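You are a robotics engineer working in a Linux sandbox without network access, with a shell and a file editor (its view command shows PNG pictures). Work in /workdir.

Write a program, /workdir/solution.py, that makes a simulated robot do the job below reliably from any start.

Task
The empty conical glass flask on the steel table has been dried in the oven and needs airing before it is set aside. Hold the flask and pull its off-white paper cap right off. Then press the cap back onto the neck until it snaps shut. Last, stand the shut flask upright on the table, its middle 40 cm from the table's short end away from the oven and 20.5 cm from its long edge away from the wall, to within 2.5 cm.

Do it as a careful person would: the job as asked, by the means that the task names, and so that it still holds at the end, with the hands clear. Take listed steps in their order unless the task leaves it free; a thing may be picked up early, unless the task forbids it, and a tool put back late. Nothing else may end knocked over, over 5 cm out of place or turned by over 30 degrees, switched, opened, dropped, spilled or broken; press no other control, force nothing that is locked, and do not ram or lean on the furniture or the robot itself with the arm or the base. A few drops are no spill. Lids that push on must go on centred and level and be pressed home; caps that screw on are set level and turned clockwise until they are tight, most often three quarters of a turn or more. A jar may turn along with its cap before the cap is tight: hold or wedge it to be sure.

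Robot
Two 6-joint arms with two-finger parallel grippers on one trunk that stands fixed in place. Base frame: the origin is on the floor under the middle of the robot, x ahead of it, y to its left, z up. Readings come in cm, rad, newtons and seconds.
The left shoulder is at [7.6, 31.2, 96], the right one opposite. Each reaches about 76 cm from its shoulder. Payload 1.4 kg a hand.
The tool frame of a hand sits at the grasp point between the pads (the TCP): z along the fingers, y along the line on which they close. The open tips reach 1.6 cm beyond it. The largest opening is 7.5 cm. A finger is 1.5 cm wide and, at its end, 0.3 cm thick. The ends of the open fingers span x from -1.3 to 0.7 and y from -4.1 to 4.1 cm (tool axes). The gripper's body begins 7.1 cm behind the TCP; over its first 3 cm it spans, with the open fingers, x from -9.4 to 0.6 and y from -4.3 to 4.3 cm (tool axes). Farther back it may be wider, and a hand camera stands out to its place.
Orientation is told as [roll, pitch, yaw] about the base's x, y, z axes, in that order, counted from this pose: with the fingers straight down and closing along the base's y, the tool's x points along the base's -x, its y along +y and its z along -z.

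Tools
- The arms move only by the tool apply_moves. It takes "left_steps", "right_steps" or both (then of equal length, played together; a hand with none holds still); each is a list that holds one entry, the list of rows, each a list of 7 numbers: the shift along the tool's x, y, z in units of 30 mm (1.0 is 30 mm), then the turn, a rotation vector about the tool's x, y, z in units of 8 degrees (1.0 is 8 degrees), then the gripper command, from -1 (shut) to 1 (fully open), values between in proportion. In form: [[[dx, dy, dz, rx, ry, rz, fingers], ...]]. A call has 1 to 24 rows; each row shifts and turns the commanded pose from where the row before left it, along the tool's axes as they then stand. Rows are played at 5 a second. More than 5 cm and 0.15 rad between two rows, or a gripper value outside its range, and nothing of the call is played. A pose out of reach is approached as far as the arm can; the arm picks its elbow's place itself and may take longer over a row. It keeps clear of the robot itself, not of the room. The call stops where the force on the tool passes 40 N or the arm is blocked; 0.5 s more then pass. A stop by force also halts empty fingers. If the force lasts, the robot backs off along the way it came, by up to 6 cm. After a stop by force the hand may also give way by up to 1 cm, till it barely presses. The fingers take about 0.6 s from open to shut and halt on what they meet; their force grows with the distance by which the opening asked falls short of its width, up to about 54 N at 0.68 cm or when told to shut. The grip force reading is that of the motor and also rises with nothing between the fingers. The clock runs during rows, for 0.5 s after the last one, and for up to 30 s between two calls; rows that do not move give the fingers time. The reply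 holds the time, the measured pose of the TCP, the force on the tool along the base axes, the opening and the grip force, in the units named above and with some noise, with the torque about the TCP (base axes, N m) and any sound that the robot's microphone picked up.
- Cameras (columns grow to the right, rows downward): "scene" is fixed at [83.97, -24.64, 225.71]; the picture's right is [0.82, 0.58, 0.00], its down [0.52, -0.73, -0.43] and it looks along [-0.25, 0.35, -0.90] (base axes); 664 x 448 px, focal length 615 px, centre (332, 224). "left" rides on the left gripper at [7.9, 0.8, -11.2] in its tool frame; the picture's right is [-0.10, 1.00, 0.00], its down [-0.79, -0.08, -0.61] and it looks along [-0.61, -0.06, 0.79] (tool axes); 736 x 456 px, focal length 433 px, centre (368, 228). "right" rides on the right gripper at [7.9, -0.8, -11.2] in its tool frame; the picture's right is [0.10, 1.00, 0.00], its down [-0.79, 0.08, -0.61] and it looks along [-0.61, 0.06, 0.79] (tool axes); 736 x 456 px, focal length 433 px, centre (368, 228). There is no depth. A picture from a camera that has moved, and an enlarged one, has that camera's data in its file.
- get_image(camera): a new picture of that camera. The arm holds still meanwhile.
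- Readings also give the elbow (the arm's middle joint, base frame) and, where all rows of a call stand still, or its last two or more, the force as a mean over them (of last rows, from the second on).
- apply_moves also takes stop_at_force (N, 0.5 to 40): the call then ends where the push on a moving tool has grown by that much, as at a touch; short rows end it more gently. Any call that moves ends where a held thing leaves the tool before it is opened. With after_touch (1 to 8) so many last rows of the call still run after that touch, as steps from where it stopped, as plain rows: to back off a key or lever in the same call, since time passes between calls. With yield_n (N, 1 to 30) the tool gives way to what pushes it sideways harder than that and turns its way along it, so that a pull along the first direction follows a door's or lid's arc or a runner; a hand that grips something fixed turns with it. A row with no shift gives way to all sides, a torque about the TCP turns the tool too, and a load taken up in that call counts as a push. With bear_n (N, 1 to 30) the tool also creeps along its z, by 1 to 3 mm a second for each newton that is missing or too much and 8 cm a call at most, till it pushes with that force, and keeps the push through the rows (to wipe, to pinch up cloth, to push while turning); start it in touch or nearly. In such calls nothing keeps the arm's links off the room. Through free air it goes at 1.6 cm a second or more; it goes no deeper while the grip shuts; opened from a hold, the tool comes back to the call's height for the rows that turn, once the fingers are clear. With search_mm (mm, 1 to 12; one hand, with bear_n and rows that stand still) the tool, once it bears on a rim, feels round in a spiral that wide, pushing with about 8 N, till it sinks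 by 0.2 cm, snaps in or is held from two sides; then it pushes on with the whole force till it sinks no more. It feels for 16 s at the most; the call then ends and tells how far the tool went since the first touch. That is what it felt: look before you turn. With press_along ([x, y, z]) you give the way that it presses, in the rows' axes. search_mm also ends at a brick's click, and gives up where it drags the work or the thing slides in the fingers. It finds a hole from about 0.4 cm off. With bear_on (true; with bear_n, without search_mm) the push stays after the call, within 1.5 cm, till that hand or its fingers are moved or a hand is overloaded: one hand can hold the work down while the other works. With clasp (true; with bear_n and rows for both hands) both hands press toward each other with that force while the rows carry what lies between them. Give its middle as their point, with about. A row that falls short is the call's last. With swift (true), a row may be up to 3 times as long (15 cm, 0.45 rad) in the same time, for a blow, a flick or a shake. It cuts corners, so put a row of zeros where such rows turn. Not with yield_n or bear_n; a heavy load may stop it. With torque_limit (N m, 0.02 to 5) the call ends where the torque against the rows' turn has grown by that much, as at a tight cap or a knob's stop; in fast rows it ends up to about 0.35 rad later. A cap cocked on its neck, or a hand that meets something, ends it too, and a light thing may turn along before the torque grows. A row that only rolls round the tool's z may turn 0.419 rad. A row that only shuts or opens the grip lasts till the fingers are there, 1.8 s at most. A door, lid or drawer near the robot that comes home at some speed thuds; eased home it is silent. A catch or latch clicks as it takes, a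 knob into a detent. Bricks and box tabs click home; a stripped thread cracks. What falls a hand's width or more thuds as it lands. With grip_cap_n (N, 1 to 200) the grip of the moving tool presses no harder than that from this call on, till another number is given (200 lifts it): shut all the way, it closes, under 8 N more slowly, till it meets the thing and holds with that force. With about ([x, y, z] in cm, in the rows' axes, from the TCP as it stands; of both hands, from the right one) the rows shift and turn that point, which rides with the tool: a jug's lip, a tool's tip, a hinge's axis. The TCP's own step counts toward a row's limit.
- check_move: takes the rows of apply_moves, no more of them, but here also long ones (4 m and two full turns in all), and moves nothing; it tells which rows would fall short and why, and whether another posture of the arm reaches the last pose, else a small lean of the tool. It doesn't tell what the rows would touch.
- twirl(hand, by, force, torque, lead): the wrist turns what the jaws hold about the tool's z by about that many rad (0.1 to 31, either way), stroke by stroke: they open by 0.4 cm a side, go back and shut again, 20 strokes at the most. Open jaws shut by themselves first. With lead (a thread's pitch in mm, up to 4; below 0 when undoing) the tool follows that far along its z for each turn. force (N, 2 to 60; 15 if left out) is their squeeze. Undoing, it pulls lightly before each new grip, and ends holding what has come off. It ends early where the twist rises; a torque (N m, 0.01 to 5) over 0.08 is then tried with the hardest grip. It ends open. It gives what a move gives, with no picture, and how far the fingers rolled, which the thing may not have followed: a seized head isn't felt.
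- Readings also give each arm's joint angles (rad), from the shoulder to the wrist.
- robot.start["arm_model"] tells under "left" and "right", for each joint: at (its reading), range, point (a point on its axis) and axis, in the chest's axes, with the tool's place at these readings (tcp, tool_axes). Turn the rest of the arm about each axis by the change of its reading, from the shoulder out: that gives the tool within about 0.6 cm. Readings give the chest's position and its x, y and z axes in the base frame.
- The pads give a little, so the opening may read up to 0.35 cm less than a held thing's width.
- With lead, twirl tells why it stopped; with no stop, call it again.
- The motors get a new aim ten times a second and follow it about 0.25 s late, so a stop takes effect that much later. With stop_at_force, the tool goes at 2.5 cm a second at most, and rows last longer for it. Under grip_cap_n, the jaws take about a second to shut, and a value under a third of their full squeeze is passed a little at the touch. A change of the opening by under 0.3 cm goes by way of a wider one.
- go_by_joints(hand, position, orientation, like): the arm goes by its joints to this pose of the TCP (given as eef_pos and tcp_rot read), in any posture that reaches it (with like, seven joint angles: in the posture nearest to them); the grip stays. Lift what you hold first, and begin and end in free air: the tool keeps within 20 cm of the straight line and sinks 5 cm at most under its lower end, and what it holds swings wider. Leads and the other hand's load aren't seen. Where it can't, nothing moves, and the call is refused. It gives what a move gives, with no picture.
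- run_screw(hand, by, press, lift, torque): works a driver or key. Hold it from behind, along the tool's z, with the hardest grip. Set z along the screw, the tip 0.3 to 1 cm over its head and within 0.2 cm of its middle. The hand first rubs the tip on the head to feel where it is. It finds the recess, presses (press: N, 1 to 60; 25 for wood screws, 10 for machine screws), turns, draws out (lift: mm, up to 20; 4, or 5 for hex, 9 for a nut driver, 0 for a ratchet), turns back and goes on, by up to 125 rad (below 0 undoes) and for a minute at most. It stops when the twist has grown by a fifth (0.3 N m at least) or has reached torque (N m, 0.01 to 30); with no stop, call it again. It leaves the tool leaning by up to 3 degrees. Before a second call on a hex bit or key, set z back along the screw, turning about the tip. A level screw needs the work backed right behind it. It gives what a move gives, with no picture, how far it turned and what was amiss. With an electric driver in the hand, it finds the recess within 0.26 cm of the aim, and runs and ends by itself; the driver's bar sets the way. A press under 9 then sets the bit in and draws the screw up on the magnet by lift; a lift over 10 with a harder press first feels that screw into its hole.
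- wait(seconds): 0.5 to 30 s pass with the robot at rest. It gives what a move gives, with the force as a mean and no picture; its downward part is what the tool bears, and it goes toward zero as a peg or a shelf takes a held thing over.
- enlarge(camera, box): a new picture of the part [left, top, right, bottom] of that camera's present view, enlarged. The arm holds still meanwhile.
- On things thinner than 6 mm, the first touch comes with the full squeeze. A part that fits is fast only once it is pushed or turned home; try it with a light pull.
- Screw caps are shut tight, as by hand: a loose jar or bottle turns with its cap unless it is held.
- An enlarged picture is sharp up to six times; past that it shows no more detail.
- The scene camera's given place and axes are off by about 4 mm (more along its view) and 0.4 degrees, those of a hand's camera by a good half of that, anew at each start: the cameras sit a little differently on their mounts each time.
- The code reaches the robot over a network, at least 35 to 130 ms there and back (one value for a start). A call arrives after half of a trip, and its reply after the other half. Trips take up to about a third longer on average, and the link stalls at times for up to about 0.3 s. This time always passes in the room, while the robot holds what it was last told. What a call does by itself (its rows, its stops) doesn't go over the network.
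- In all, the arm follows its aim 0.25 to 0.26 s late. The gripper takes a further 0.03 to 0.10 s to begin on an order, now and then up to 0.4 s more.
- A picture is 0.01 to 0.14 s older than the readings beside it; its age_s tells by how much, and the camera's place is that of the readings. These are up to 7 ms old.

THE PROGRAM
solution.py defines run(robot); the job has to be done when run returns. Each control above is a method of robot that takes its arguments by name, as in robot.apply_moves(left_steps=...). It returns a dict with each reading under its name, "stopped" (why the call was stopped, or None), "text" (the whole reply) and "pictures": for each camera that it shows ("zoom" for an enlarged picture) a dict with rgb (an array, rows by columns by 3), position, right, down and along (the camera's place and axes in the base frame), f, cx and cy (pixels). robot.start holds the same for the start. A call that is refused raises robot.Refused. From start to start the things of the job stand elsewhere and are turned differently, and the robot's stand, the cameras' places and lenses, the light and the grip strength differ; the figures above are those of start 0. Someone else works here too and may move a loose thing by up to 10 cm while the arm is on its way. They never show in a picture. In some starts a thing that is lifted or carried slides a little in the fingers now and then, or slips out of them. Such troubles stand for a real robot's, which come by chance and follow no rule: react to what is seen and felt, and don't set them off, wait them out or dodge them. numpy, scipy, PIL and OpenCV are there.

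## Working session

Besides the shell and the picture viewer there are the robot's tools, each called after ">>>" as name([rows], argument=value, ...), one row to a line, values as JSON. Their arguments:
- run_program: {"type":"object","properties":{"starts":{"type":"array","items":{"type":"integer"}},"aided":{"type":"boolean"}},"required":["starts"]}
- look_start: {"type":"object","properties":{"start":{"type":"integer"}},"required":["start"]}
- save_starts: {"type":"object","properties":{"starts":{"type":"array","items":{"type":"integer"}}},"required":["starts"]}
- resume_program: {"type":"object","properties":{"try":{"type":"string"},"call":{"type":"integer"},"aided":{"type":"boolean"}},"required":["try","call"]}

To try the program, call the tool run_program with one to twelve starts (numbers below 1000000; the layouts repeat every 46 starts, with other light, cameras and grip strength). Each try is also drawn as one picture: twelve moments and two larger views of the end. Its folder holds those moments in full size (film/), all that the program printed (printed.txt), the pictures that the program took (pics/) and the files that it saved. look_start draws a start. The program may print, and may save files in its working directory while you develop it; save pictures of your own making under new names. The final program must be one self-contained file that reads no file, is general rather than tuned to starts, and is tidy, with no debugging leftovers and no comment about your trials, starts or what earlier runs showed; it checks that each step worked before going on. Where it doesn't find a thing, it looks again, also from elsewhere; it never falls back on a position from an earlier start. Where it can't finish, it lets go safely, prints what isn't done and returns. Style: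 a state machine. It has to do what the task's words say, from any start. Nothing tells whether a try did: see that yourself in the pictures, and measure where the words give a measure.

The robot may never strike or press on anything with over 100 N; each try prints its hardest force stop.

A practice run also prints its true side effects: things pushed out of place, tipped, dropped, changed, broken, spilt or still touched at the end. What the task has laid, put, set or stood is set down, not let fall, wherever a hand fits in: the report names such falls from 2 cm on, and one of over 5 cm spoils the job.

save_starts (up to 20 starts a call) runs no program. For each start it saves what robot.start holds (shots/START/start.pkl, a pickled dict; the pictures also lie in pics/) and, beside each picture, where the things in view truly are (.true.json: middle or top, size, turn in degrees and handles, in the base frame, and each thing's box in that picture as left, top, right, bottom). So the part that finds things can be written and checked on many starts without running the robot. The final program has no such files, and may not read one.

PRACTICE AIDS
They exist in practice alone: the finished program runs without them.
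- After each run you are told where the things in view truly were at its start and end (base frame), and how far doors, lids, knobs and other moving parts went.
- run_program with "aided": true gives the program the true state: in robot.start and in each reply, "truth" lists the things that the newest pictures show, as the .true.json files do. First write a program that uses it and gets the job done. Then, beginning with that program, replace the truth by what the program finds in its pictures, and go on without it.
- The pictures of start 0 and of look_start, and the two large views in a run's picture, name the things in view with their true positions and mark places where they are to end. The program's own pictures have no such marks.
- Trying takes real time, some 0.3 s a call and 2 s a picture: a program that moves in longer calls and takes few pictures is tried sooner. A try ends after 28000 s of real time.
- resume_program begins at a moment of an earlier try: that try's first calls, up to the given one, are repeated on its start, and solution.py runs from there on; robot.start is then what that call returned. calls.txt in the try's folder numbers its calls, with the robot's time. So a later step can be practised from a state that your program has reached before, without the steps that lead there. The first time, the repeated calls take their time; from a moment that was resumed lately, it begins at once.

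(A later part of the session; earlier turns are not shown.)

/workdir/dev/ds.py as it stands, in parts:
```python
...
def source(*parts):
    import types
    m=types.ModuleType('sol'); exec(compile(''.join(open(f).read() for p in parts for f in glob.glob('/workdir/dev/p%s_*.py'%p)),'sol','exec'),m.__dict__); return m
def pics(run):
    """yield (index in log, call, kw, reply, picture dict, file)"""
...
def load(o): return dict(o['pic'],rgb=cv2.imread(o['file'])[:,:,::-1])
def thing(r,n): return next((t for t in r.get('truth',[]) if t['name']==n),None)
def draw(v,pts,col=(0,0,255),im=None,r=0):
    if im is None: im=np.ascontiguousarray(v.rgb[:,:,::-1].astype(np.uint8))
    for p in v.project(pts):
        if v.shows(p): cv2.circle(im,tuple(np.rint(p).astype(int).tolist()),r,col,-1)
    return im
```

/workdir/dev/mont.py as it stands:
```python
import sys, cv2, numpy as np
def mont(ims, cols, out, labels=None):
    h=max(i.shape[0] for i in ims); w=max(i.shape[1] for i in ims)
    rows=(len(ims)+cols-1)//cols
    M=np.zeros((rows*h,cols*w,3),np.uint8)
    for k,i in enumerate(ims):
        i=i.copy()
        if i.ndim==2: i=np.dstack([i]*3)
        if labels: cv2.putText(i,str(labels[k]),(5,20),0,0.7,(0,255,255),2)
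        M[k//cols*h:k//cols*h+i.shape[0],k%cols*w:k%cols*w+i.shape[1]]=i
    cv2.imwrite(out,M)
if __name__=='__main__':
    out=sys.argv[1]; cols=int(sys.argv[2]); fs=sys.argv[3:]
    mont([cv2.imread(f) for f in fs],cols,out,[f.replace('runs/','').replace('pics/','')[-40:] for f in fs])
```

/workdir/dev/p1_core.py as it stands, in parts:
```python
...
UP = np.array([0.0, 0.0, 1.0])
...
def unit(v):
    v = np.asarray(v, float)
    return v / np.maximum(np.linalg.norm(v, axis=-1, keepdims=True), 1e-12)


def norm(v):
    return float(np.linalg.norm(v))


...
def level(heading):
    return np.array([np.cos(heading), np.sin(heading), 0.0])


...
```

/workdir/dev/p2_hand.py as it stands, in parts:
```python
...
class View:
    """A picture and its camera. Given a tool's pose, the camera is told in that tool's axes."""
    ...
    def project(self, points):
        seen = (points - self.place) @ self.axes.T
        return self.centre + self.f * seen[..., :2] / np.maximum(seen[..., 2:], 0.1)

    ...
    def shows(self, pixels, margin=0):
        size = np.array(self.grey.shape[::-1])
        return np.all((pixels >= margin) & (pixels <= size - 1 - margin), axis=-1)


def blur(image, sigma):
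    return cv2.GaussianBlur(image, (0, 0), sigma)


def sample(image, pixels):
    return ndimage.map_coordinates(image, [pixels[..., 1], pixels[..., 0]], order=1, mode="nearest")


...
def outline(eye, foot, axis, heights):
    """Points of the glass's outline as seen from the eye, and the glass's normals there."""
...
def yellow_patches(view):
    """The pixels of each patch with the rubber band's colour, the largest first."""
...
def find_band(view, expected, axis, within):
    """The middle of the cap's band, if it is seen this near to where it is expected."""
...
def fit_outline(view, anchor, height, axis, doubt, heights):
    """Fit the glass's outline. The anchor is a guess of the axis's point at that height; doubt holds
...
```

```bash
cd /workdir; cat > dev/t5.py <<'E'
from ds import *
import time,itertools
S=source(1,2)
D=[]
for run in('008','010','013_start37','013_start40','013_start7'):
    L,P=pics(run)
    for o in P[:4]:
        if o['cam']=='scene': continue
        D.append((run,o,S.View(load(o)),np.array(thing(o['reply'],'conical flask')['centre'])-[0,0,7.1]))
S.BAND_RADIUS=2.2
def go(show=False):
    tot=0; ims=[]
    for run,o,v,foot in D:
        b=S.find_band(v,foot+S.UP*S.BAND_HEIGHT,S.UP,6)
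        if b is None: print(o['file'],'noband'); continue
        f,ax,ev=S.fit_outline(v,b,S.BAND_HEIGHT,S.UP,(.1,1.2,.5,.06),(0,8.5)); tot+=ev
        if show:
            # scale of band: where along the ray it meets the axis
            r=S.unit(b-v.place); A=np.c_[r,-ax]; s,h=np.linalg.lstsq(A,f-v.place,rcond=None)[0]
            print(run,o['file'][-13:],'R %.2f H %.2f'%(S.BAND_RADIUS*s/S.norm(b-v.place),h),'foot err',f-foot,'tilt',np.degrees(ax[:2]),round(ev,2))
            im=draw(v,S.outline(v.place,f,ax,(0,15))[0]); ims.append(im[::-1,::-1][40:,170:570])
    if show: mont(ims[:10],5,'dev/m1.png')
    return tot
best=[]
for S.FOOT_ROUND,S.CONE_SLANT in itertools.product((1.0,1.3,1.6),(.25,.27,.29,.31)):
    t=go(); best.append((t,S.FOOT_ROUND,S.CONE_SLANT)); print(best[-1])
_,S.FOOT_ROUND,S.CONE_SLANT=max(best); go(True)
E
python3 dev/t5.py
```

```text
(11.966994275096948, 1.0, 0.25)
(12.314768797075093, 1.0, 0.27)
(11.146183522538745, 1.0, 0.29)
(10.354631869318833, 1.0, 0.31)
(12.869702553664416, 1.3, 0.25)
(13.276169244349507, 1.3, 0.27)
(13.033733244100764, 1.3, 0.29)
(11.813515753507799, 1.3, 0.31)
(13.35465660596427, 1.6, 0.25)
(13.774481606746328, 1.6, 0.27)
(13.491543593204437, 1.6, 0.29)
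(12.582431356115901, 1.6, 0.31)
008 /003_left.png R 2.19 H 11.86 foot err [ 0.46 -0.61  0.26] tilt [-3.6  -1.42] 0.84
008 004_right.png R 2.14 H 11.80 foot err [-0.28  0.49  1.51] tilt [-0.4  -2.88] 0.79
008 /008_left.png R 2.33 H 12.11 foot err [ 0.65 -0.46 -0.3 ] tilt [-4.69 -3.28] 0.69
008 009_right.png R 2.20 H 11.71 foot err [-0.24  0.12  1.02] tilt [-0.   -4.09] 0.54
010 /003_left.png R 2.11 H 11.89 foot err [-0.62 -0.26 -1.52] tilt [0.46 1.32] 0.72
010 004_right.png R 2.09 H 11.78 foot err [0.36 0.28 0.5 ] tilt [-3.4  -0.37] 0.63
010 /008_left.png R 2.23 H 11.91 foot err [-0.28 -0.05 -0.54] tilt [ 1.05 -0.15] 0.49
010 009_right.png R 2.20 H 11.84 foot err [ 0.45  0.17 -0.08] tilt [-2.82 -0.6 ] 0.71
013_start37 /003_left.png R 2.11 H 11.84 foot err [-0.62 -0.21 -1.35] tilt [0.51 1.24] 0.72
013_start37 004_right.png R 2.09 H 11.80 foot err [0.35 0.34 0.48] tilt [-3.4  -0.61] 0.63
013_start37 /008_left.png R 2.22 H 11.81 foot err [-0.23  0.07 -0.51] tilt [0.97 0.89] 0.5
013_start37 009_right.png R 2.23 H 11.94 foot err [ 0.44  0.15 -0.16] tilt [-3.04  0.8 ] 0.73
013_start40 /003_left.png R 2.18 H 11.86 foot err [ 0.48 -0.63  0.26] tilt [-4.06 -0.97] 0.83
013_start40 004_right.png R 2.12 H 11.80 foot err [-0.32  0.45  1.54] tilt [-0.09 -2.43] 0.76
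013_start40 /008_left.png R 2.26 H 11.83 foot err [ 0.64 -0.49 -0.1 ] tilt [-4.19  0.39] 0.71
013_start40 009_right.png R 2.20 H 11.81 foot err [-0.36  0.19  1.05] tilt [ 0.28 -2.76] 0.49
013_start7 /003_left.png R 2.16 H 11.86 foot err [ 0.26 -0.41  0.21] tilt [-3.83  0.63] 0.83
013_start7 004_right.png R 2.14 H 11.75 foot err [0.68 0.5  2.08] tilt [-7.4   1.66] 0.77
013_start7 /008_left.png R 2.22 H 11.80 foot err [ 0.68 -0.15  0.23] tilt [-3.87  1.76] 0.75
013_start7 009_right.png R 2.23 H 11.96 foot err [1.3  0.56 1.11] tilt [-8.95  0.7 ] 0.66
```

View /workdir/dev/m1.png

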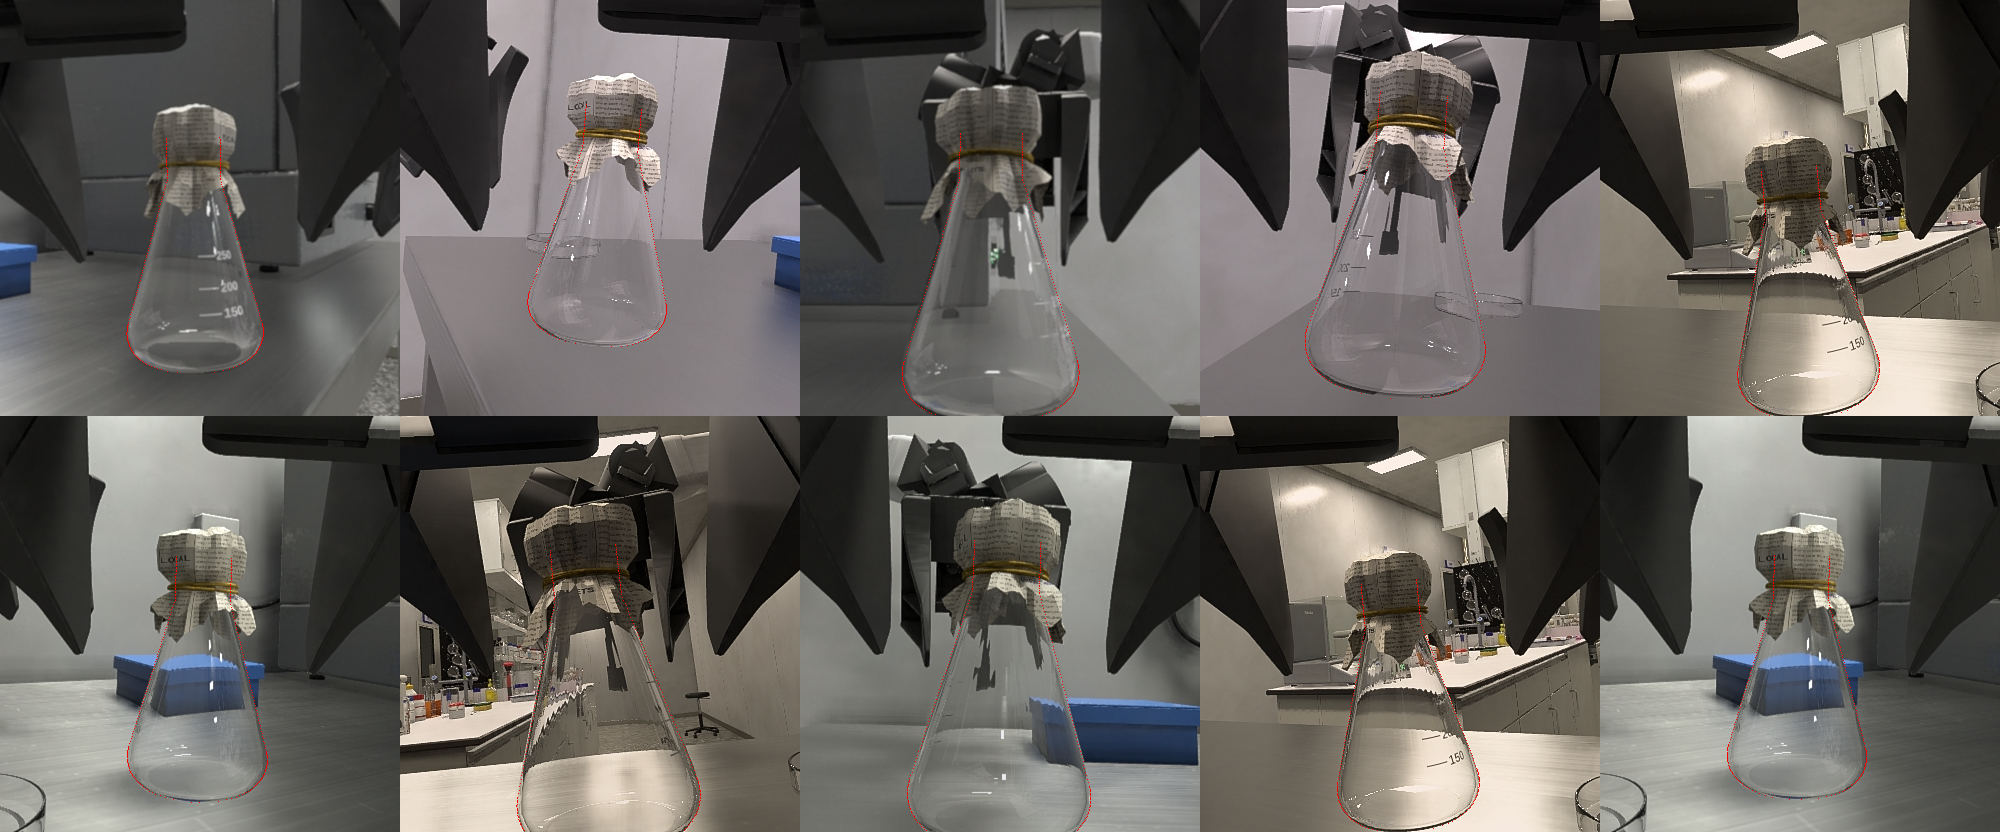

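```bash
cd /workdir; sed -i 's/(1.0,1.3,1.6),(.25,.27,.29,.31)/(1.5,1.7,1.9,2.1),(.26,.272,.285)/; s/^S.BAND_RADIUS=2.2/S.BAND_RADIUS=2.15; S.BAND_HEIGHT=11.82/' dev/t5.py; python3 dev/t5.py | cut -c1-110; cat > dev/t6.py <<'E'
from ds import *
S=source(1,2)
ims=[]
for run,ks in(('013_start37',(0,2,4,6,8,10)),('013_start40',(1,2,4,6,8,10)),('013_start7',(1,3,4,6,8,10))):
    L,P=pics(run)
    for k in ks:
        v=S.View(load(P[k])); pp=S.yellow_patches(v)
        im=np.ascontiguousarray(np.clip(v.rgb[:,:,::-1]*1.6,0,255).astype(np.uint8)); im2=im.copy()
        if pp:
            for j,p in enumerate(pp): im2[p[:,1],p[:,0]]=(0,0,255) if j==0 else (255,0,0)
            c=pp[0].mean(0).astype(int); print(run,k,len(pp),np.median(v.rgb[pp[0][:,1],pp[0][:,0]],0))
        else: c=(368,340); print(run,k,'none')
        f=lambda i:cv2.resize(cv2.getRectSubPix(i,(220,60),(float(c[0]),float(c[1])))[::-1,::-1],None,fx=1.5,fy=1.5)
        ims.append(np.vstack([f(im),f(im2)]))
mont(ims,6,'dev/m2.png')
E
python3 dev/t6.py
```

```text
(13.570008398852842, 1.5, 0.26)
(13.667598216233811, 1.5, 0.272)
(13.593856801578994, 1.5, 0.285)
(13.764290621296608, 1.7, 0.26)
(13.807005274922432, 1.7, 0.272)
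(13.796918557941138, 1.7, 0.285)
(13.753985964134802, 1.9, 0.26)
(13.94176083821619, 1.9, 0.272)
(13.72928914049996, 1.9, 0.285)
(13.772083987756824, 2.1, 0.26)
(13.651387073851097, 2.1, 0.272)
(13.498259566459012, 2.1, 0.285)
008 /003_left.png R 2.22 H 12.13 foot err [ 0.44 -0.55  0.04] tilt [-2.57 -3.56] 0.84
008 004_right.png R 2.18 H 12.11 foot err [-0.32  0.44  1.26] tilt [ 1.22 -0.47] 0.78
008 /008_left.png R 2.32 H 12.24 foot err [ 0.65 -0.32 -0.44] tilt [-4.1 -3.5] 0.69
008 009_right.png R 2.25 H 12.05 foot err [-0.25  0.11  0.81] tilt [ 0.24 -1.53] 0.58
010 /003_left.png R 2.14 H 12.13 foot err [-0.68 -0.19 -1.76] tilt [ 1.5  -0.57] 0.72
010 004_right.png R 2.13 H 12.11 foot err [0.39 0.3  0.2 ] tilt [-2.33  1.45] 0.64
010 /008_left.png R 2.26 H 12.19 foot err [-0.28 -0.   -0.77] tilt [ 1.07 -1.5 ] 0.51
010 009_right.png R 2.26 H 12.29 foot err [ 0.47  0.17 -0.4 ] tilt [-3.15  1.96] 0.74
013_start37 /003_left.png R 2.16 H 12.13 foot err [-0.69 -0.11 -1.62] tilt [ 2.08 -1.48] 0.74
013_start37 004_right.png R 2.14 H 12.14 foot err [0.37 0.29 0.2 ] tilt [-1.95  2.48] 0.64
013_start37 /008_left.png R 2.25 H 12.08 foot err [-0.22  0.06 -0.73] tilt [ 0.93 -0.3 ] 0.51
013_start37 009_right.png R 2.26 H 12.26 foot err [ 0.48  0.1  -0.41] tilt [-3.16  2.33] 0.75
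013_start40 /003_left.png R 2.22 H 12.11 foot err [ 0.43 -0.53  0.05] tilt [-2.63 -3.5 ] 0.83
013_start40 004_right.png R 2.15 H 12.07 foot err [-0.35  0.43  1.31] tilt [ 1.01 -0.89] 0.75
013_start40 /008_left.png R 2.37 H 12.45 foot err [ 0.69 -0.31 -0.38] tilt [-4.61 -5.72] 0.74
013_start40 009_right.png R 2.21 H 11.99 foot err [-0.33  0.48  0.9 ] tilt [-0.03 -3.68] 0.53
013_start7 /003_left.png R 2.19 H 12.12 foot err [ 0.3  -0.41 -0.02] tilt [-3.18 -0.98] 0.82
013_start7 004_right.png R 2.20 H 12.15 foot err [0.7  0.43 1.79] tilt [-5.79  5.21] 0.78
013_start7 /008_left.png R 2.26 H 12.13 foot err [ 0.71 -0.12 -0.  ] tilt [-3.77 -0.36] 0.76
013_start7 009_right.png R 2.26 H 12.25 foot err [1.34 0.63 0.93] tilt [-9.    1.96] 0.6
013_start37 0 3 [48. 36. 12.]
013_start37 2 3 [41. 30.  8.]
013_start37 4 4 [46. 34. 10.]
013_start37 6 1 [41. 32. 11.]
013_start37 8 1 [35. 28.  9.]
013_start37 10 4 [40. 30.  7.]
013_start40 1 1 [91. 70. 35.]
013_start40 2 1 [55.5 46.  20. ]
013_start40 4 1 [73. 61. 27.]
013_start40 6 1 [37. 27.  9.]
013_start40 8 1 [34.5 24.   8. ]
013_start40 10 1 [53. 43. 16.]
013_start7 1 1 [69. 54. 19.]
013_start7 3 1 [51. 40. 15.]
013_start7 4 1 [57. 46. 21.]
013_start7 6 1 [21. 14.  3.]
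013_start7 8 1 [19. 13.  2.]
013_start7 10 1 [53. 44. 16.]
```

View /workdir/dev/m2.png

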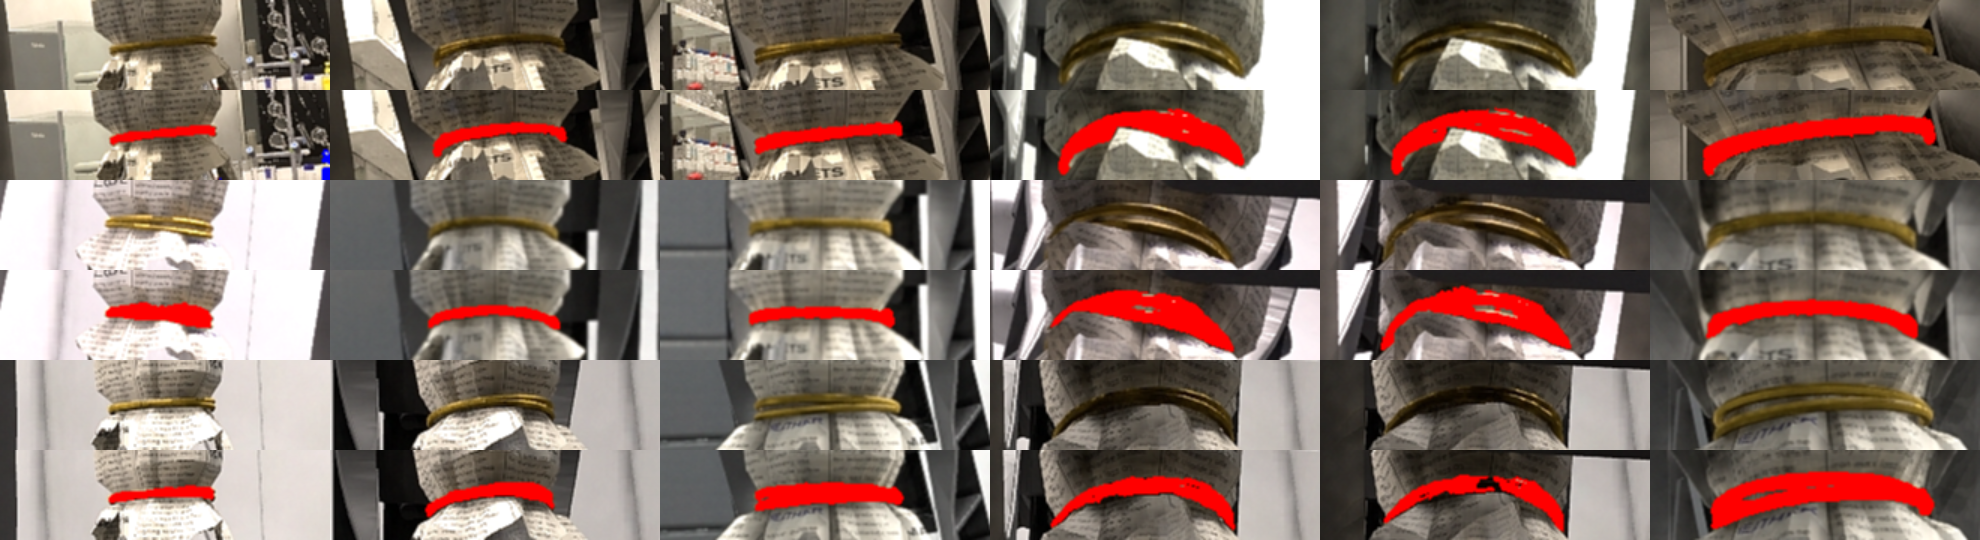

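```bash
cd /workdir; ls shots/0 shots/0/pics; python3 - <<'E'
import sys; sys.path.insert(0,'dev')
from ds import *
ks=[0,2,3,7,13,14,23,29,35]
mont([cv2.imread(glob.glob('shots/%d/pics/*scene.png'%k)[0]) for k in ks],3,'dev/m1.png',ks)
E
```

```text
shots/0:
pics
start.pkl

shots/0/pics:
000_left.json
000_left.png
000_left.true.json
000_right.json
000_right.png
000_right.true.json
000_scene.json
000_scene.png
000_scene.true.json
```

View /workdir/dev/m1.png

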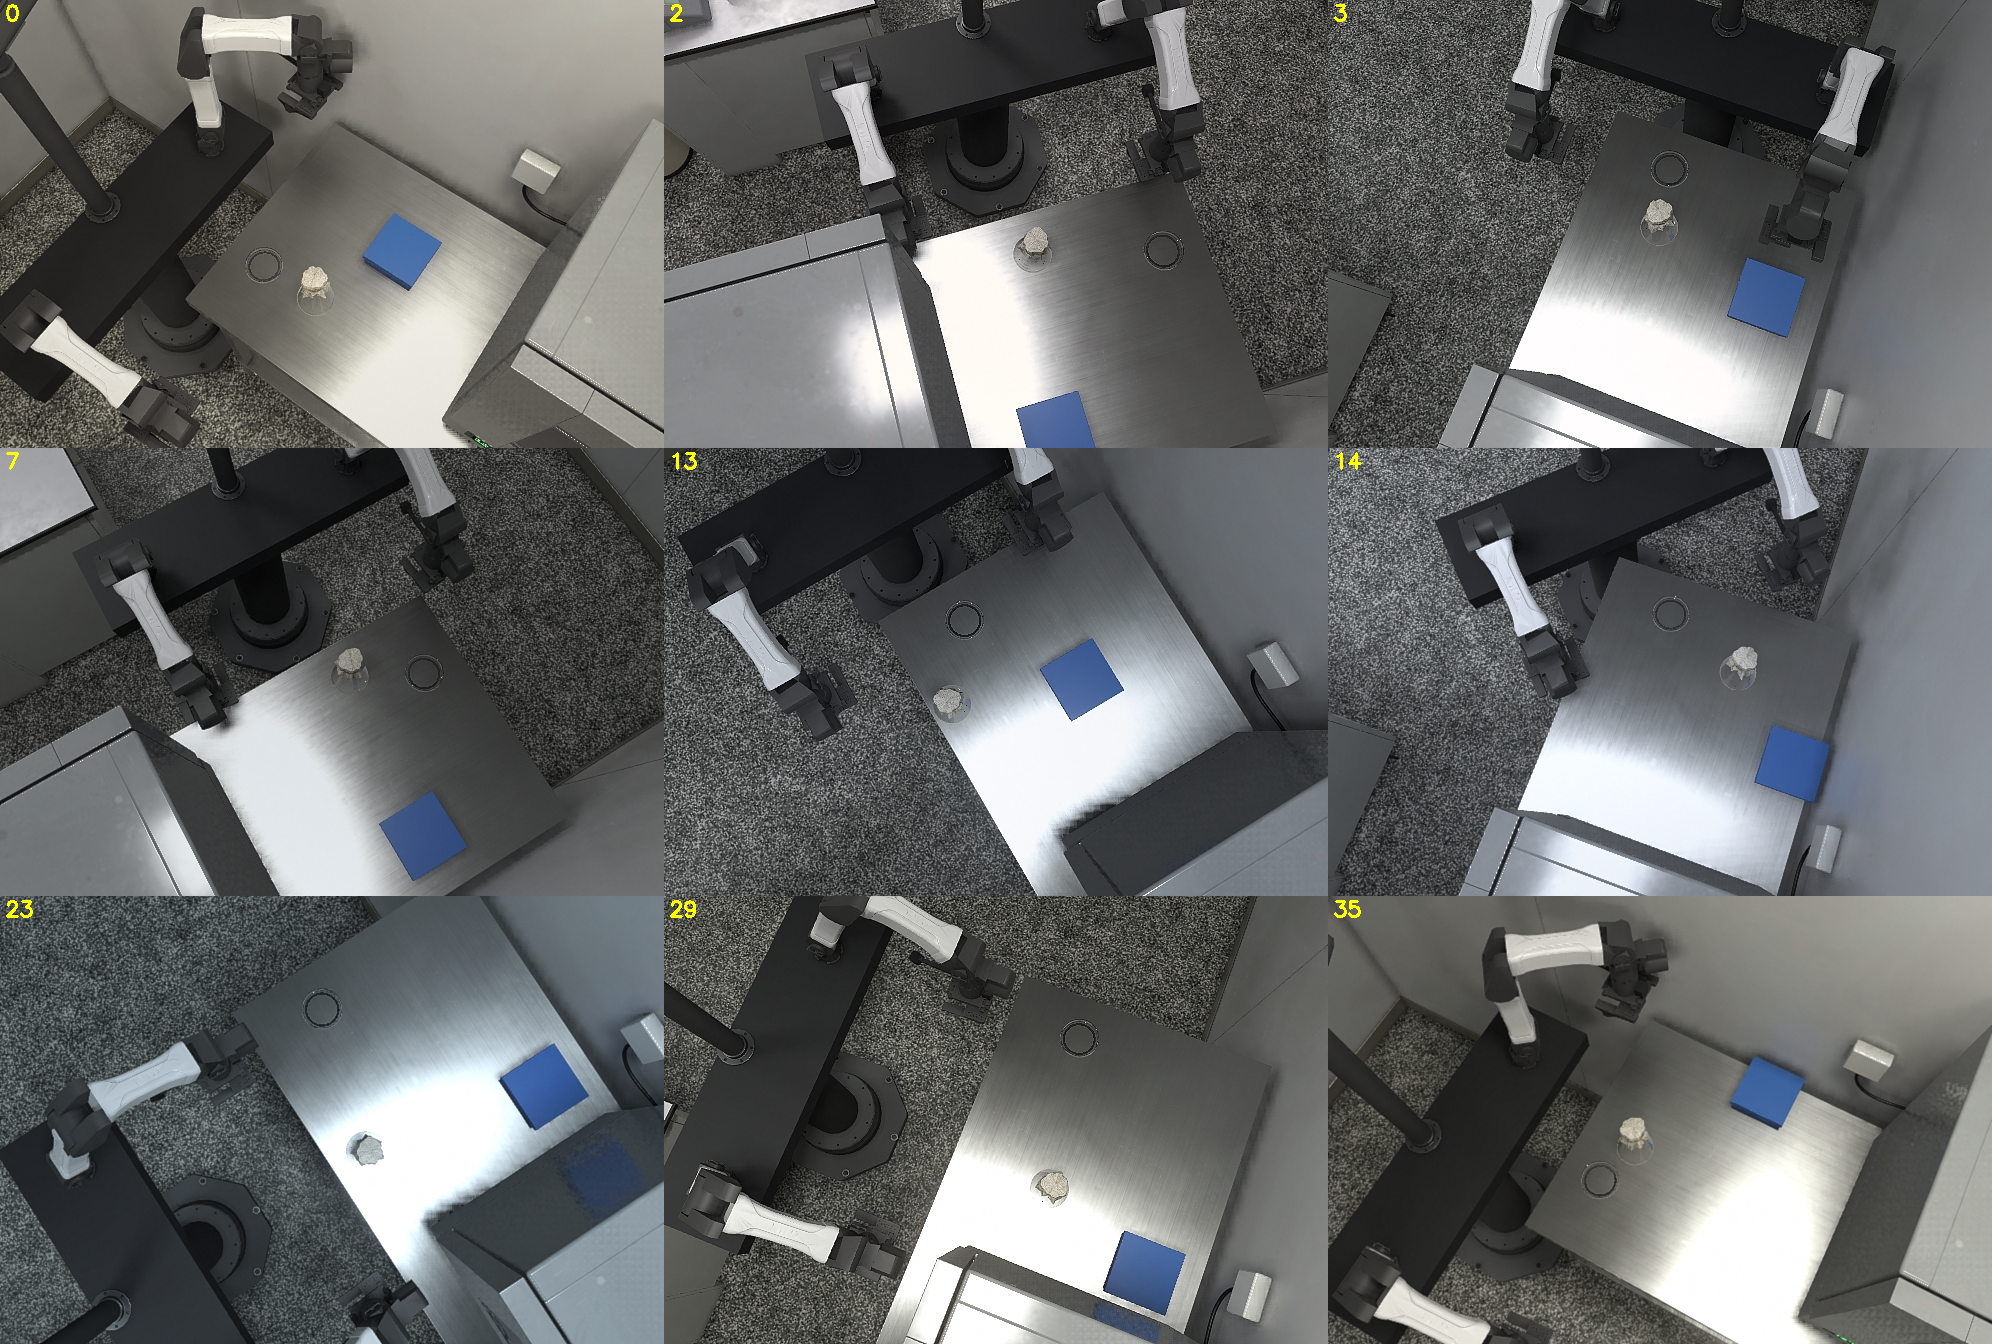

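```bash
cd /workdir; cat dev/lay.py; cat shots/0/pics/000_scene.true.json | python3 -c "
import json,sys
d=json.load(sys.stdin)
for t in (d if isinstance(d,list) else d.items()): print(t)"; cat >> dev/ds.py <<'E'
def shot(k):
    s=pickle.load(open('/workdir/shots/%d/start.pkl'%k,'rb')); T=json.load(open('/workdir/shots/%d/pics/000_scene.true.json'%k))
    if not isinstance(T,list): T=next(v for v in T.values() if isinstance(v,list) and v and isinstance(v[0],dict))
    return s,{t['name']:t for t in T}
def shots(): return sorted(int(d) for d in os.listdir('/workdir/shots') if d.isdigit())
E
python3 - <<'E'
import sys; sys.path.insert(0,'/workdir/dev')
from ds import *
S=source(1,2); ims=[]
for k in shots():
    s,T=shot(k); v=S.View(s['pictures']['scene']); p=v.project(np.array(T['conical flask']['centre'])+[0,0,7.4])
    ims.append(cv2.resize(cv2.getRectSubPix(v.rgb[:,:,::-1].astype(np.uint8),(64,64),tuple(map(float,p))),None,fx=2.5,fy=2.5,interpolation=cv2.INTER_CUBIC))
mont(ims,12,'/workdir/dev/m1.png',shots())
E
```

```text
import json,pickle,numpy as np
for s in range(50):
    T={}
    for c in ('scene','left','right'):
        for t in json.load(open(f'shots/{s}/pics/000_{c}.true.json'))['things']: T[t['name']]=t
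    d=pickle.load(open(f'shots/{s}/start.pkl','rb'))
    tb=T['prep table top']; a=np.radians(tb['yaw']); u=np.array([np.cos(a),np.sin(a)]); v=np.array([-u[1],u[0]])
    o=np.array(tb['top'][:2])-60*u-29.9*v
    f=np.array(T['conical flask']['centre'][:2])
    g=o+40*u+20.5*v
    b=T.get('sample box lid')
    print(s,tb['yaw'],'corner',o.round(1),tb['top'][2],'fl',f,'uv',np.round([(f-o)@u,(f-o)@v],1),'goal',g.round(1),'L',np.round(d['left_eef_pos']).astype(int),'R',np.round(d['right_eef_pos']).astype(int),T['conical flask']['size'][2], np.round([(b['centre'][:2]-o)@u,(b['centre'][:2]-o)@v]) if b else '')
('time_s', 0.0)
('things', [{'name': 'conical flask', 'centre': [54.8, 10.3, 97.1], 'size': [8.5, 8.5, 14.2], 'yaw': -19.0, 'tilt': 0, 'foot_top_z': [90.0, 104.2], 'box': [297, 286, 334, 316]}, {'name': 'prep table top', 'top': [90.0, 22.4, 90.0], 'size': [119.0, 57.6], 'yaw': 0.0}, {'name': 'petri dish', 'centre': [40.0, 10.0, 90.7], 'size': [8.8, 8.8, 1.4], 'yaw': -180.0, 'tilt': 0, 'foot_top_z': [90.0, 91.4], 'box': [245, 247, 283, 284]}])
```

View /workdir/dev/m1.png

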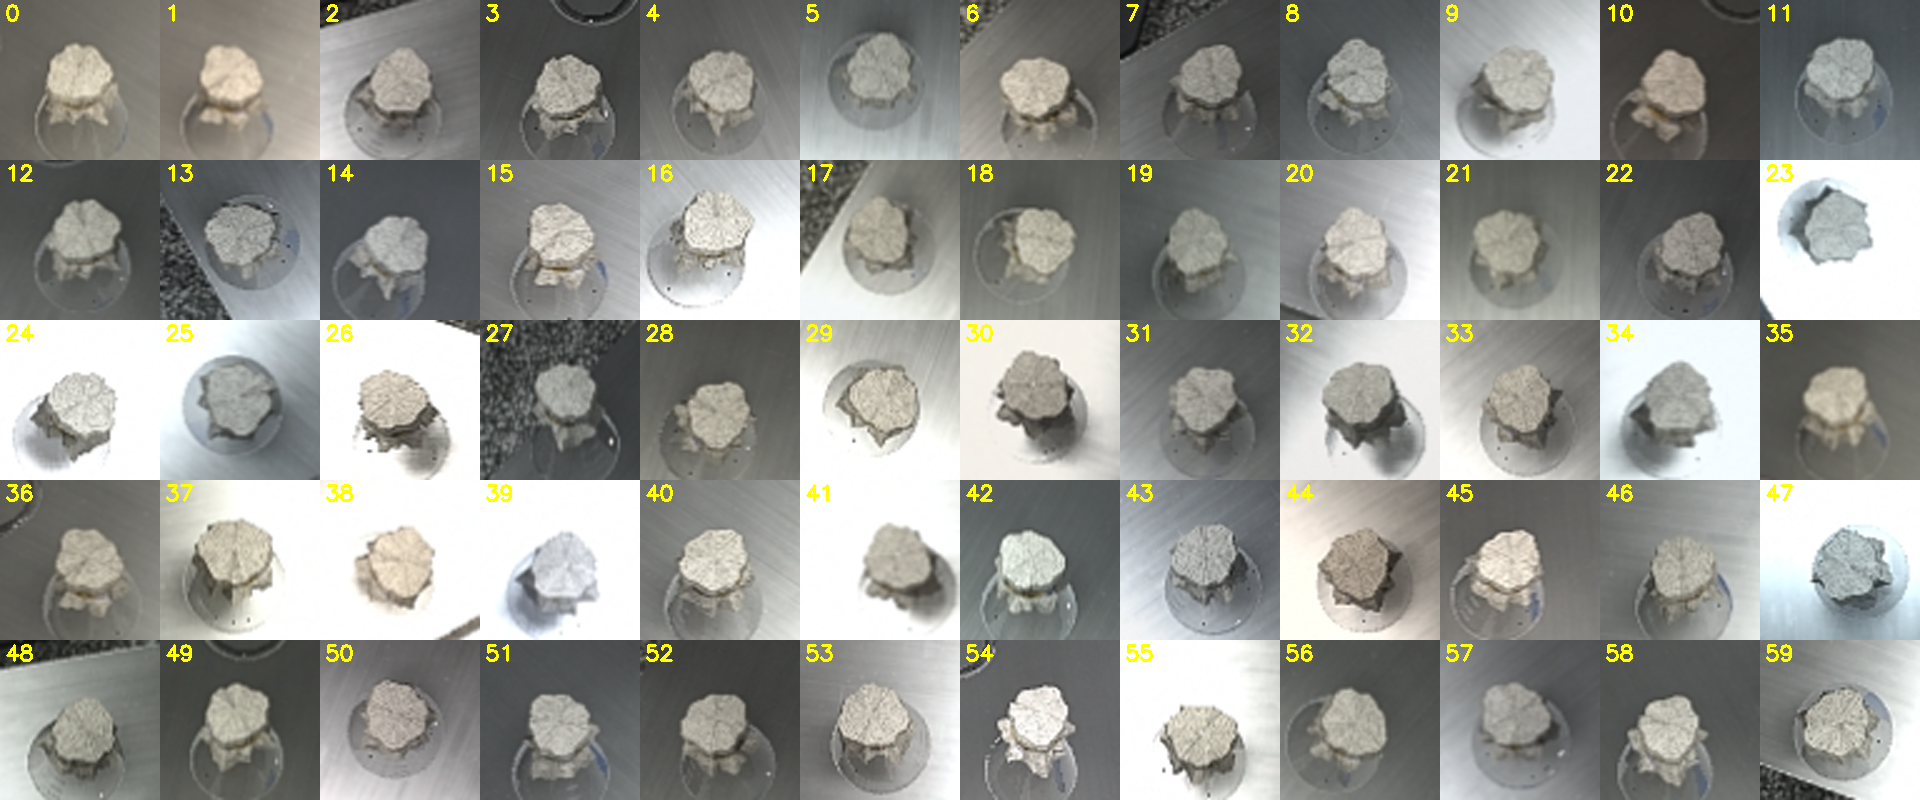

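```bash
cd /workdir; cat > dev/p3_scene.py <<'E'

# ---------------------------------------------------------------- the table in the scene camera

TABLE_HEIGHT, TABLE_WIDTH = 90.0, 60.0
FREE_LENGTH = 61.0  # from the short end to the oven
GOAL = np.array([40.0, 20.5])


class Table:
    """Places on the table: along it from the free short end, and across it from the free long edge."""

    def __init__(self, corner, heading):
        self.corner, self.heading = np.array([corner[0], corner[1], TABLE_HEIGHT]), heading
        self.axes = np.array([level(heading), level(heading + np.pi / 2)])

    def point(self, place, height=0.0):
        return self.corner + np.asarray(place) @ self.axes + height * UP

    def place(self, point):
        return (point - self.corner) @ self.axes.T


def grid(first, second):
    return np.stack(np.meshgrid(first, second, indexing="ij"), axis=-1)


def shade(view):
    return np.log(view.grey + 15)


def speckle(view):
    """How rough the picture is in every direction: high on carpet, low on steel and along plain edges."""
    down, right = np.gradient(blur(shade(view), 0.8))
    a, b, c = (blur(part, 1.6) for part in (down * down, right * right, down * right))
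    return np.sqrt(np.maximum((a + b) / 2 - np.hypot((a - b) / 2, c), 0))


def rough_table(view):
    """The corner round which carpet lies, with smooth steel inside it; and how well that fits (0 to 1)."""
    rough = speckle(view)
    carpet = np.clip(rough / np.percentile(rough, 88) * 4 - 1, 0, 1)
    steps = np.arange(-110.0, 111.0)
    best = (-np.inf, None)
    for heading in np.radians(np.arange(-180, 180, 2.5)):
        frame = Table((55.0, 0.0), heading)
        pixels = view.project(frame.point(grid(steps, steps)))
        seen = view.shows(pixels)
        sums = [np.pad(cv2.integral(layer), 70, mode="edge") for layer in (sample(carpet, pixels) * seen, 1.0 * seen)]

        def share(u0, u1, v0, v1):
            part, whole = (sum(sign * s[70 + u:70 + u + len(steps), 70 + v:70 + v + len(steps)] for sign, u, v in
                               ((1, u1, v1), (-1, u0, v1), (-1, u1, v0), (1, u0, v0))) for s in sums)
            return (part + 0.3 * 0.1 * (u1 - u0) * (v1 - v0)) / (whole + 0.1 * (u1 - u0) * (v1 - v0))

        outside = np.sqrt(share(-5, 0, -5, 55) * share(-5, 55, -12, 0))
        score = outside - 3 * share(0, 58, 0, 58) - share(0, 4, 0, 55) - share(0, 55, 0, 4)
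        score[(steps[:, None] < -62) | (steps[:, None] > 5) | (steps < -50) | (steps > 15)] = -np.inf
        u, v = np.unravel_index(np.argmax(score), score.shape)
        if score[u, v] > best[0]:
            best = (score[u, v], Table(frame.point([steps[u], steps[v]]), heading))
    return best[::-1]
E
cat >> dev/ds.py <<'E'
def truetable(S,T):
    tb=T['prep table top']; a=np.radians(tb['yaw']); return S.Table(np.array(tb['top'])-60*S.level(a)-29.9*S.level(a+np.pi/2),a)
E
cat > dev/t7.py <<'E'
from ds import *
import time
S=source(1,2,3); ims=[]
for k in shots():
    s,T=shot(k); v=S.View(s['pictures']['scene']); t=time.time(); tb,sc=S.rough_table(v)
    if 'prep table top' not in T: print(k,'no truth',tb.corner,np.degrees(tb.heading)); continue
    tt=truetable(S,T); print(k,tt.place(tb.corner),'%.1f %.2f %.1fs'%(np.degrees(tb.heading-tt.heading),sc,time.time()-t),end=' | ' if k%3<2 else '\n')
E
python3 dev/t7.py
```

```text
0 [1.  1.5] 0.0 0.20 2.1s | 1 [1.24 1.46] 2.5 0.14 1.8s | 2 [1.  2.5] 0.0 0.45 1.9s
3 [2.  2.5] 0.0 0.36 1.9s | 4 [1.  1.5] 0.0 0.32 1.9s | 5 [0.  1.5] 0.0 0.33 1.9s
6 [2.  1.5] 0.0 0.36 1.9s | 7 [0.  2.5] 0.0 0.42 1.8s | 8 [1.  1.5] 0.0 0.30 1.7s
9 [1.  3.5] 0.0 0.38 1.9s | 10 [2.  1.5] 0.0 0.50 2.4s | 11 [0.  1.5] 0.0 0.36 1.4s
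12 [0.  1.5] 0.0 0.35 1.9s | 13 [1.  1.5] 0.0 0.25 1.5s | 14 [1.92 3.44] 0.0 0.31 1.4s
15 [1.  2.5] 0.0 0.13 1.5s | 16 [-1.18  4.08] -2.5 0.46 1.6s | 17 [2.28 0.5 ] 2.5 0.38 1.5s
18 [0.92 6.44] 0.0 0.27 1.4s | 19 [1.  0.5] 0.0 0.31 1.4s | 20 [1.  1.5] 0.0 0.10 1.4s
21 [1.  0.5] 0.0 0.36 1.3s | 22 [1.  3.5] 0.0 0.31 1.2s | 23 [0.  2.5] 0.0 0.56 1.3s
24 [1.  0.5] 0.0 0.32 1.2s | 25 [1.  2.5] 0.0 0.51 1.2s | 26 [1.  2.5] 0.0 0.45 1.2s
27 [0.  1.5] 0.0 0.45 1.4s | 28 [3.  1.5] 0.0 0.45 1.2s | 29 [1.  2.5] 0.0 0.57 1.3s
30 [2.  0.5] 0.0 0.28 1.3s | 31 [1.  2.5] 0.0 0.32 1.7s | 32 [1.  1.5] 0.0 0.46 1.6s
33 [1.  1.5] 0.0 0.39 1.6s | 34 [30.   1.5] 0.0 0.27 1.3s | 35 [1.  1.5] 0.0 0.29 1.2s
36 [2.  1.5] 0.0 0.30 1.3s | 37 [27.   2.5] 0.0 0.22 1.5s | 38 [1.  1.5] 0.0 0.52 1.6s
39 [26.   0.5] 0.0 0.23 1.5s | 40 [0.25 4.01] -7.5 0.25 1.4s | 41 [-1.   1.5] 0.0 0.57 1.6s
42 [2.  1.5] 0.0 0.43 1.6s | 43 [0.  1.5] 0.0 0.34 1.3s | 44 [1.  1.5] 0.0 0.31 1.2s
45 [0.92 1.44] 0.0 0.27 1.2s | 46 [2.  1.5] 0.0 0.26 1.3s | 47 [0.  0.5] 0.0 0.42 1.3s
48 [1.  2.5] 0.0 0.47 1.3s | 49 [1.  1.5] 0.0 0.40 1.4s | 50 [1.  1.5] 0.0 0.40 1.6s
51 [29.64 -1.17] 5.0 0.22 1.7s | 52 [2.  1.5] 0.0 0.36 1.7s | 53 [1.24 1.46] 2.5 0.34 1.7s
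54 no truth [ 31. -16.  90.] 0.0
55 [1.  3.5] 0.0 0.43 1.6s | 56 [2.  1.5] 0.0 0.49 1.5s
57 [1.  1.5] 0.0 0.35 1.4s | 58 [1.  0.5] 0.0 0.29 1.3s | 59 [1.  1.5] 0.0 0.21 1.2s
```

```bash
cd /workdir; cat > dev/t8.py <<'E'
from ds import *
S=source(1,2,3); ims=[]; ks=list(map(int,sys.argv[1:]))
for k in ks:
    s,T=shot(k); v=S.View(s['pictures']['scene']); tt=truetable(S,T)
    px=v.project(tt.point(S.grid(np.arange(-15,70,.22),np.arange(-15,70,.22))))
    im=np.dstack([S.sample(v.rgb[:,:,c],px)*v.shows(px) for c in (2,1,0)])
    ims.append((255*(im/255)**.6).astype(np.uint8))
mont(ims,5,'dev/m1.png',ks)
E
python3 dev/t8.py 34 37 39 51 40 18 20 15 23 55
```

```text
(no output)
```

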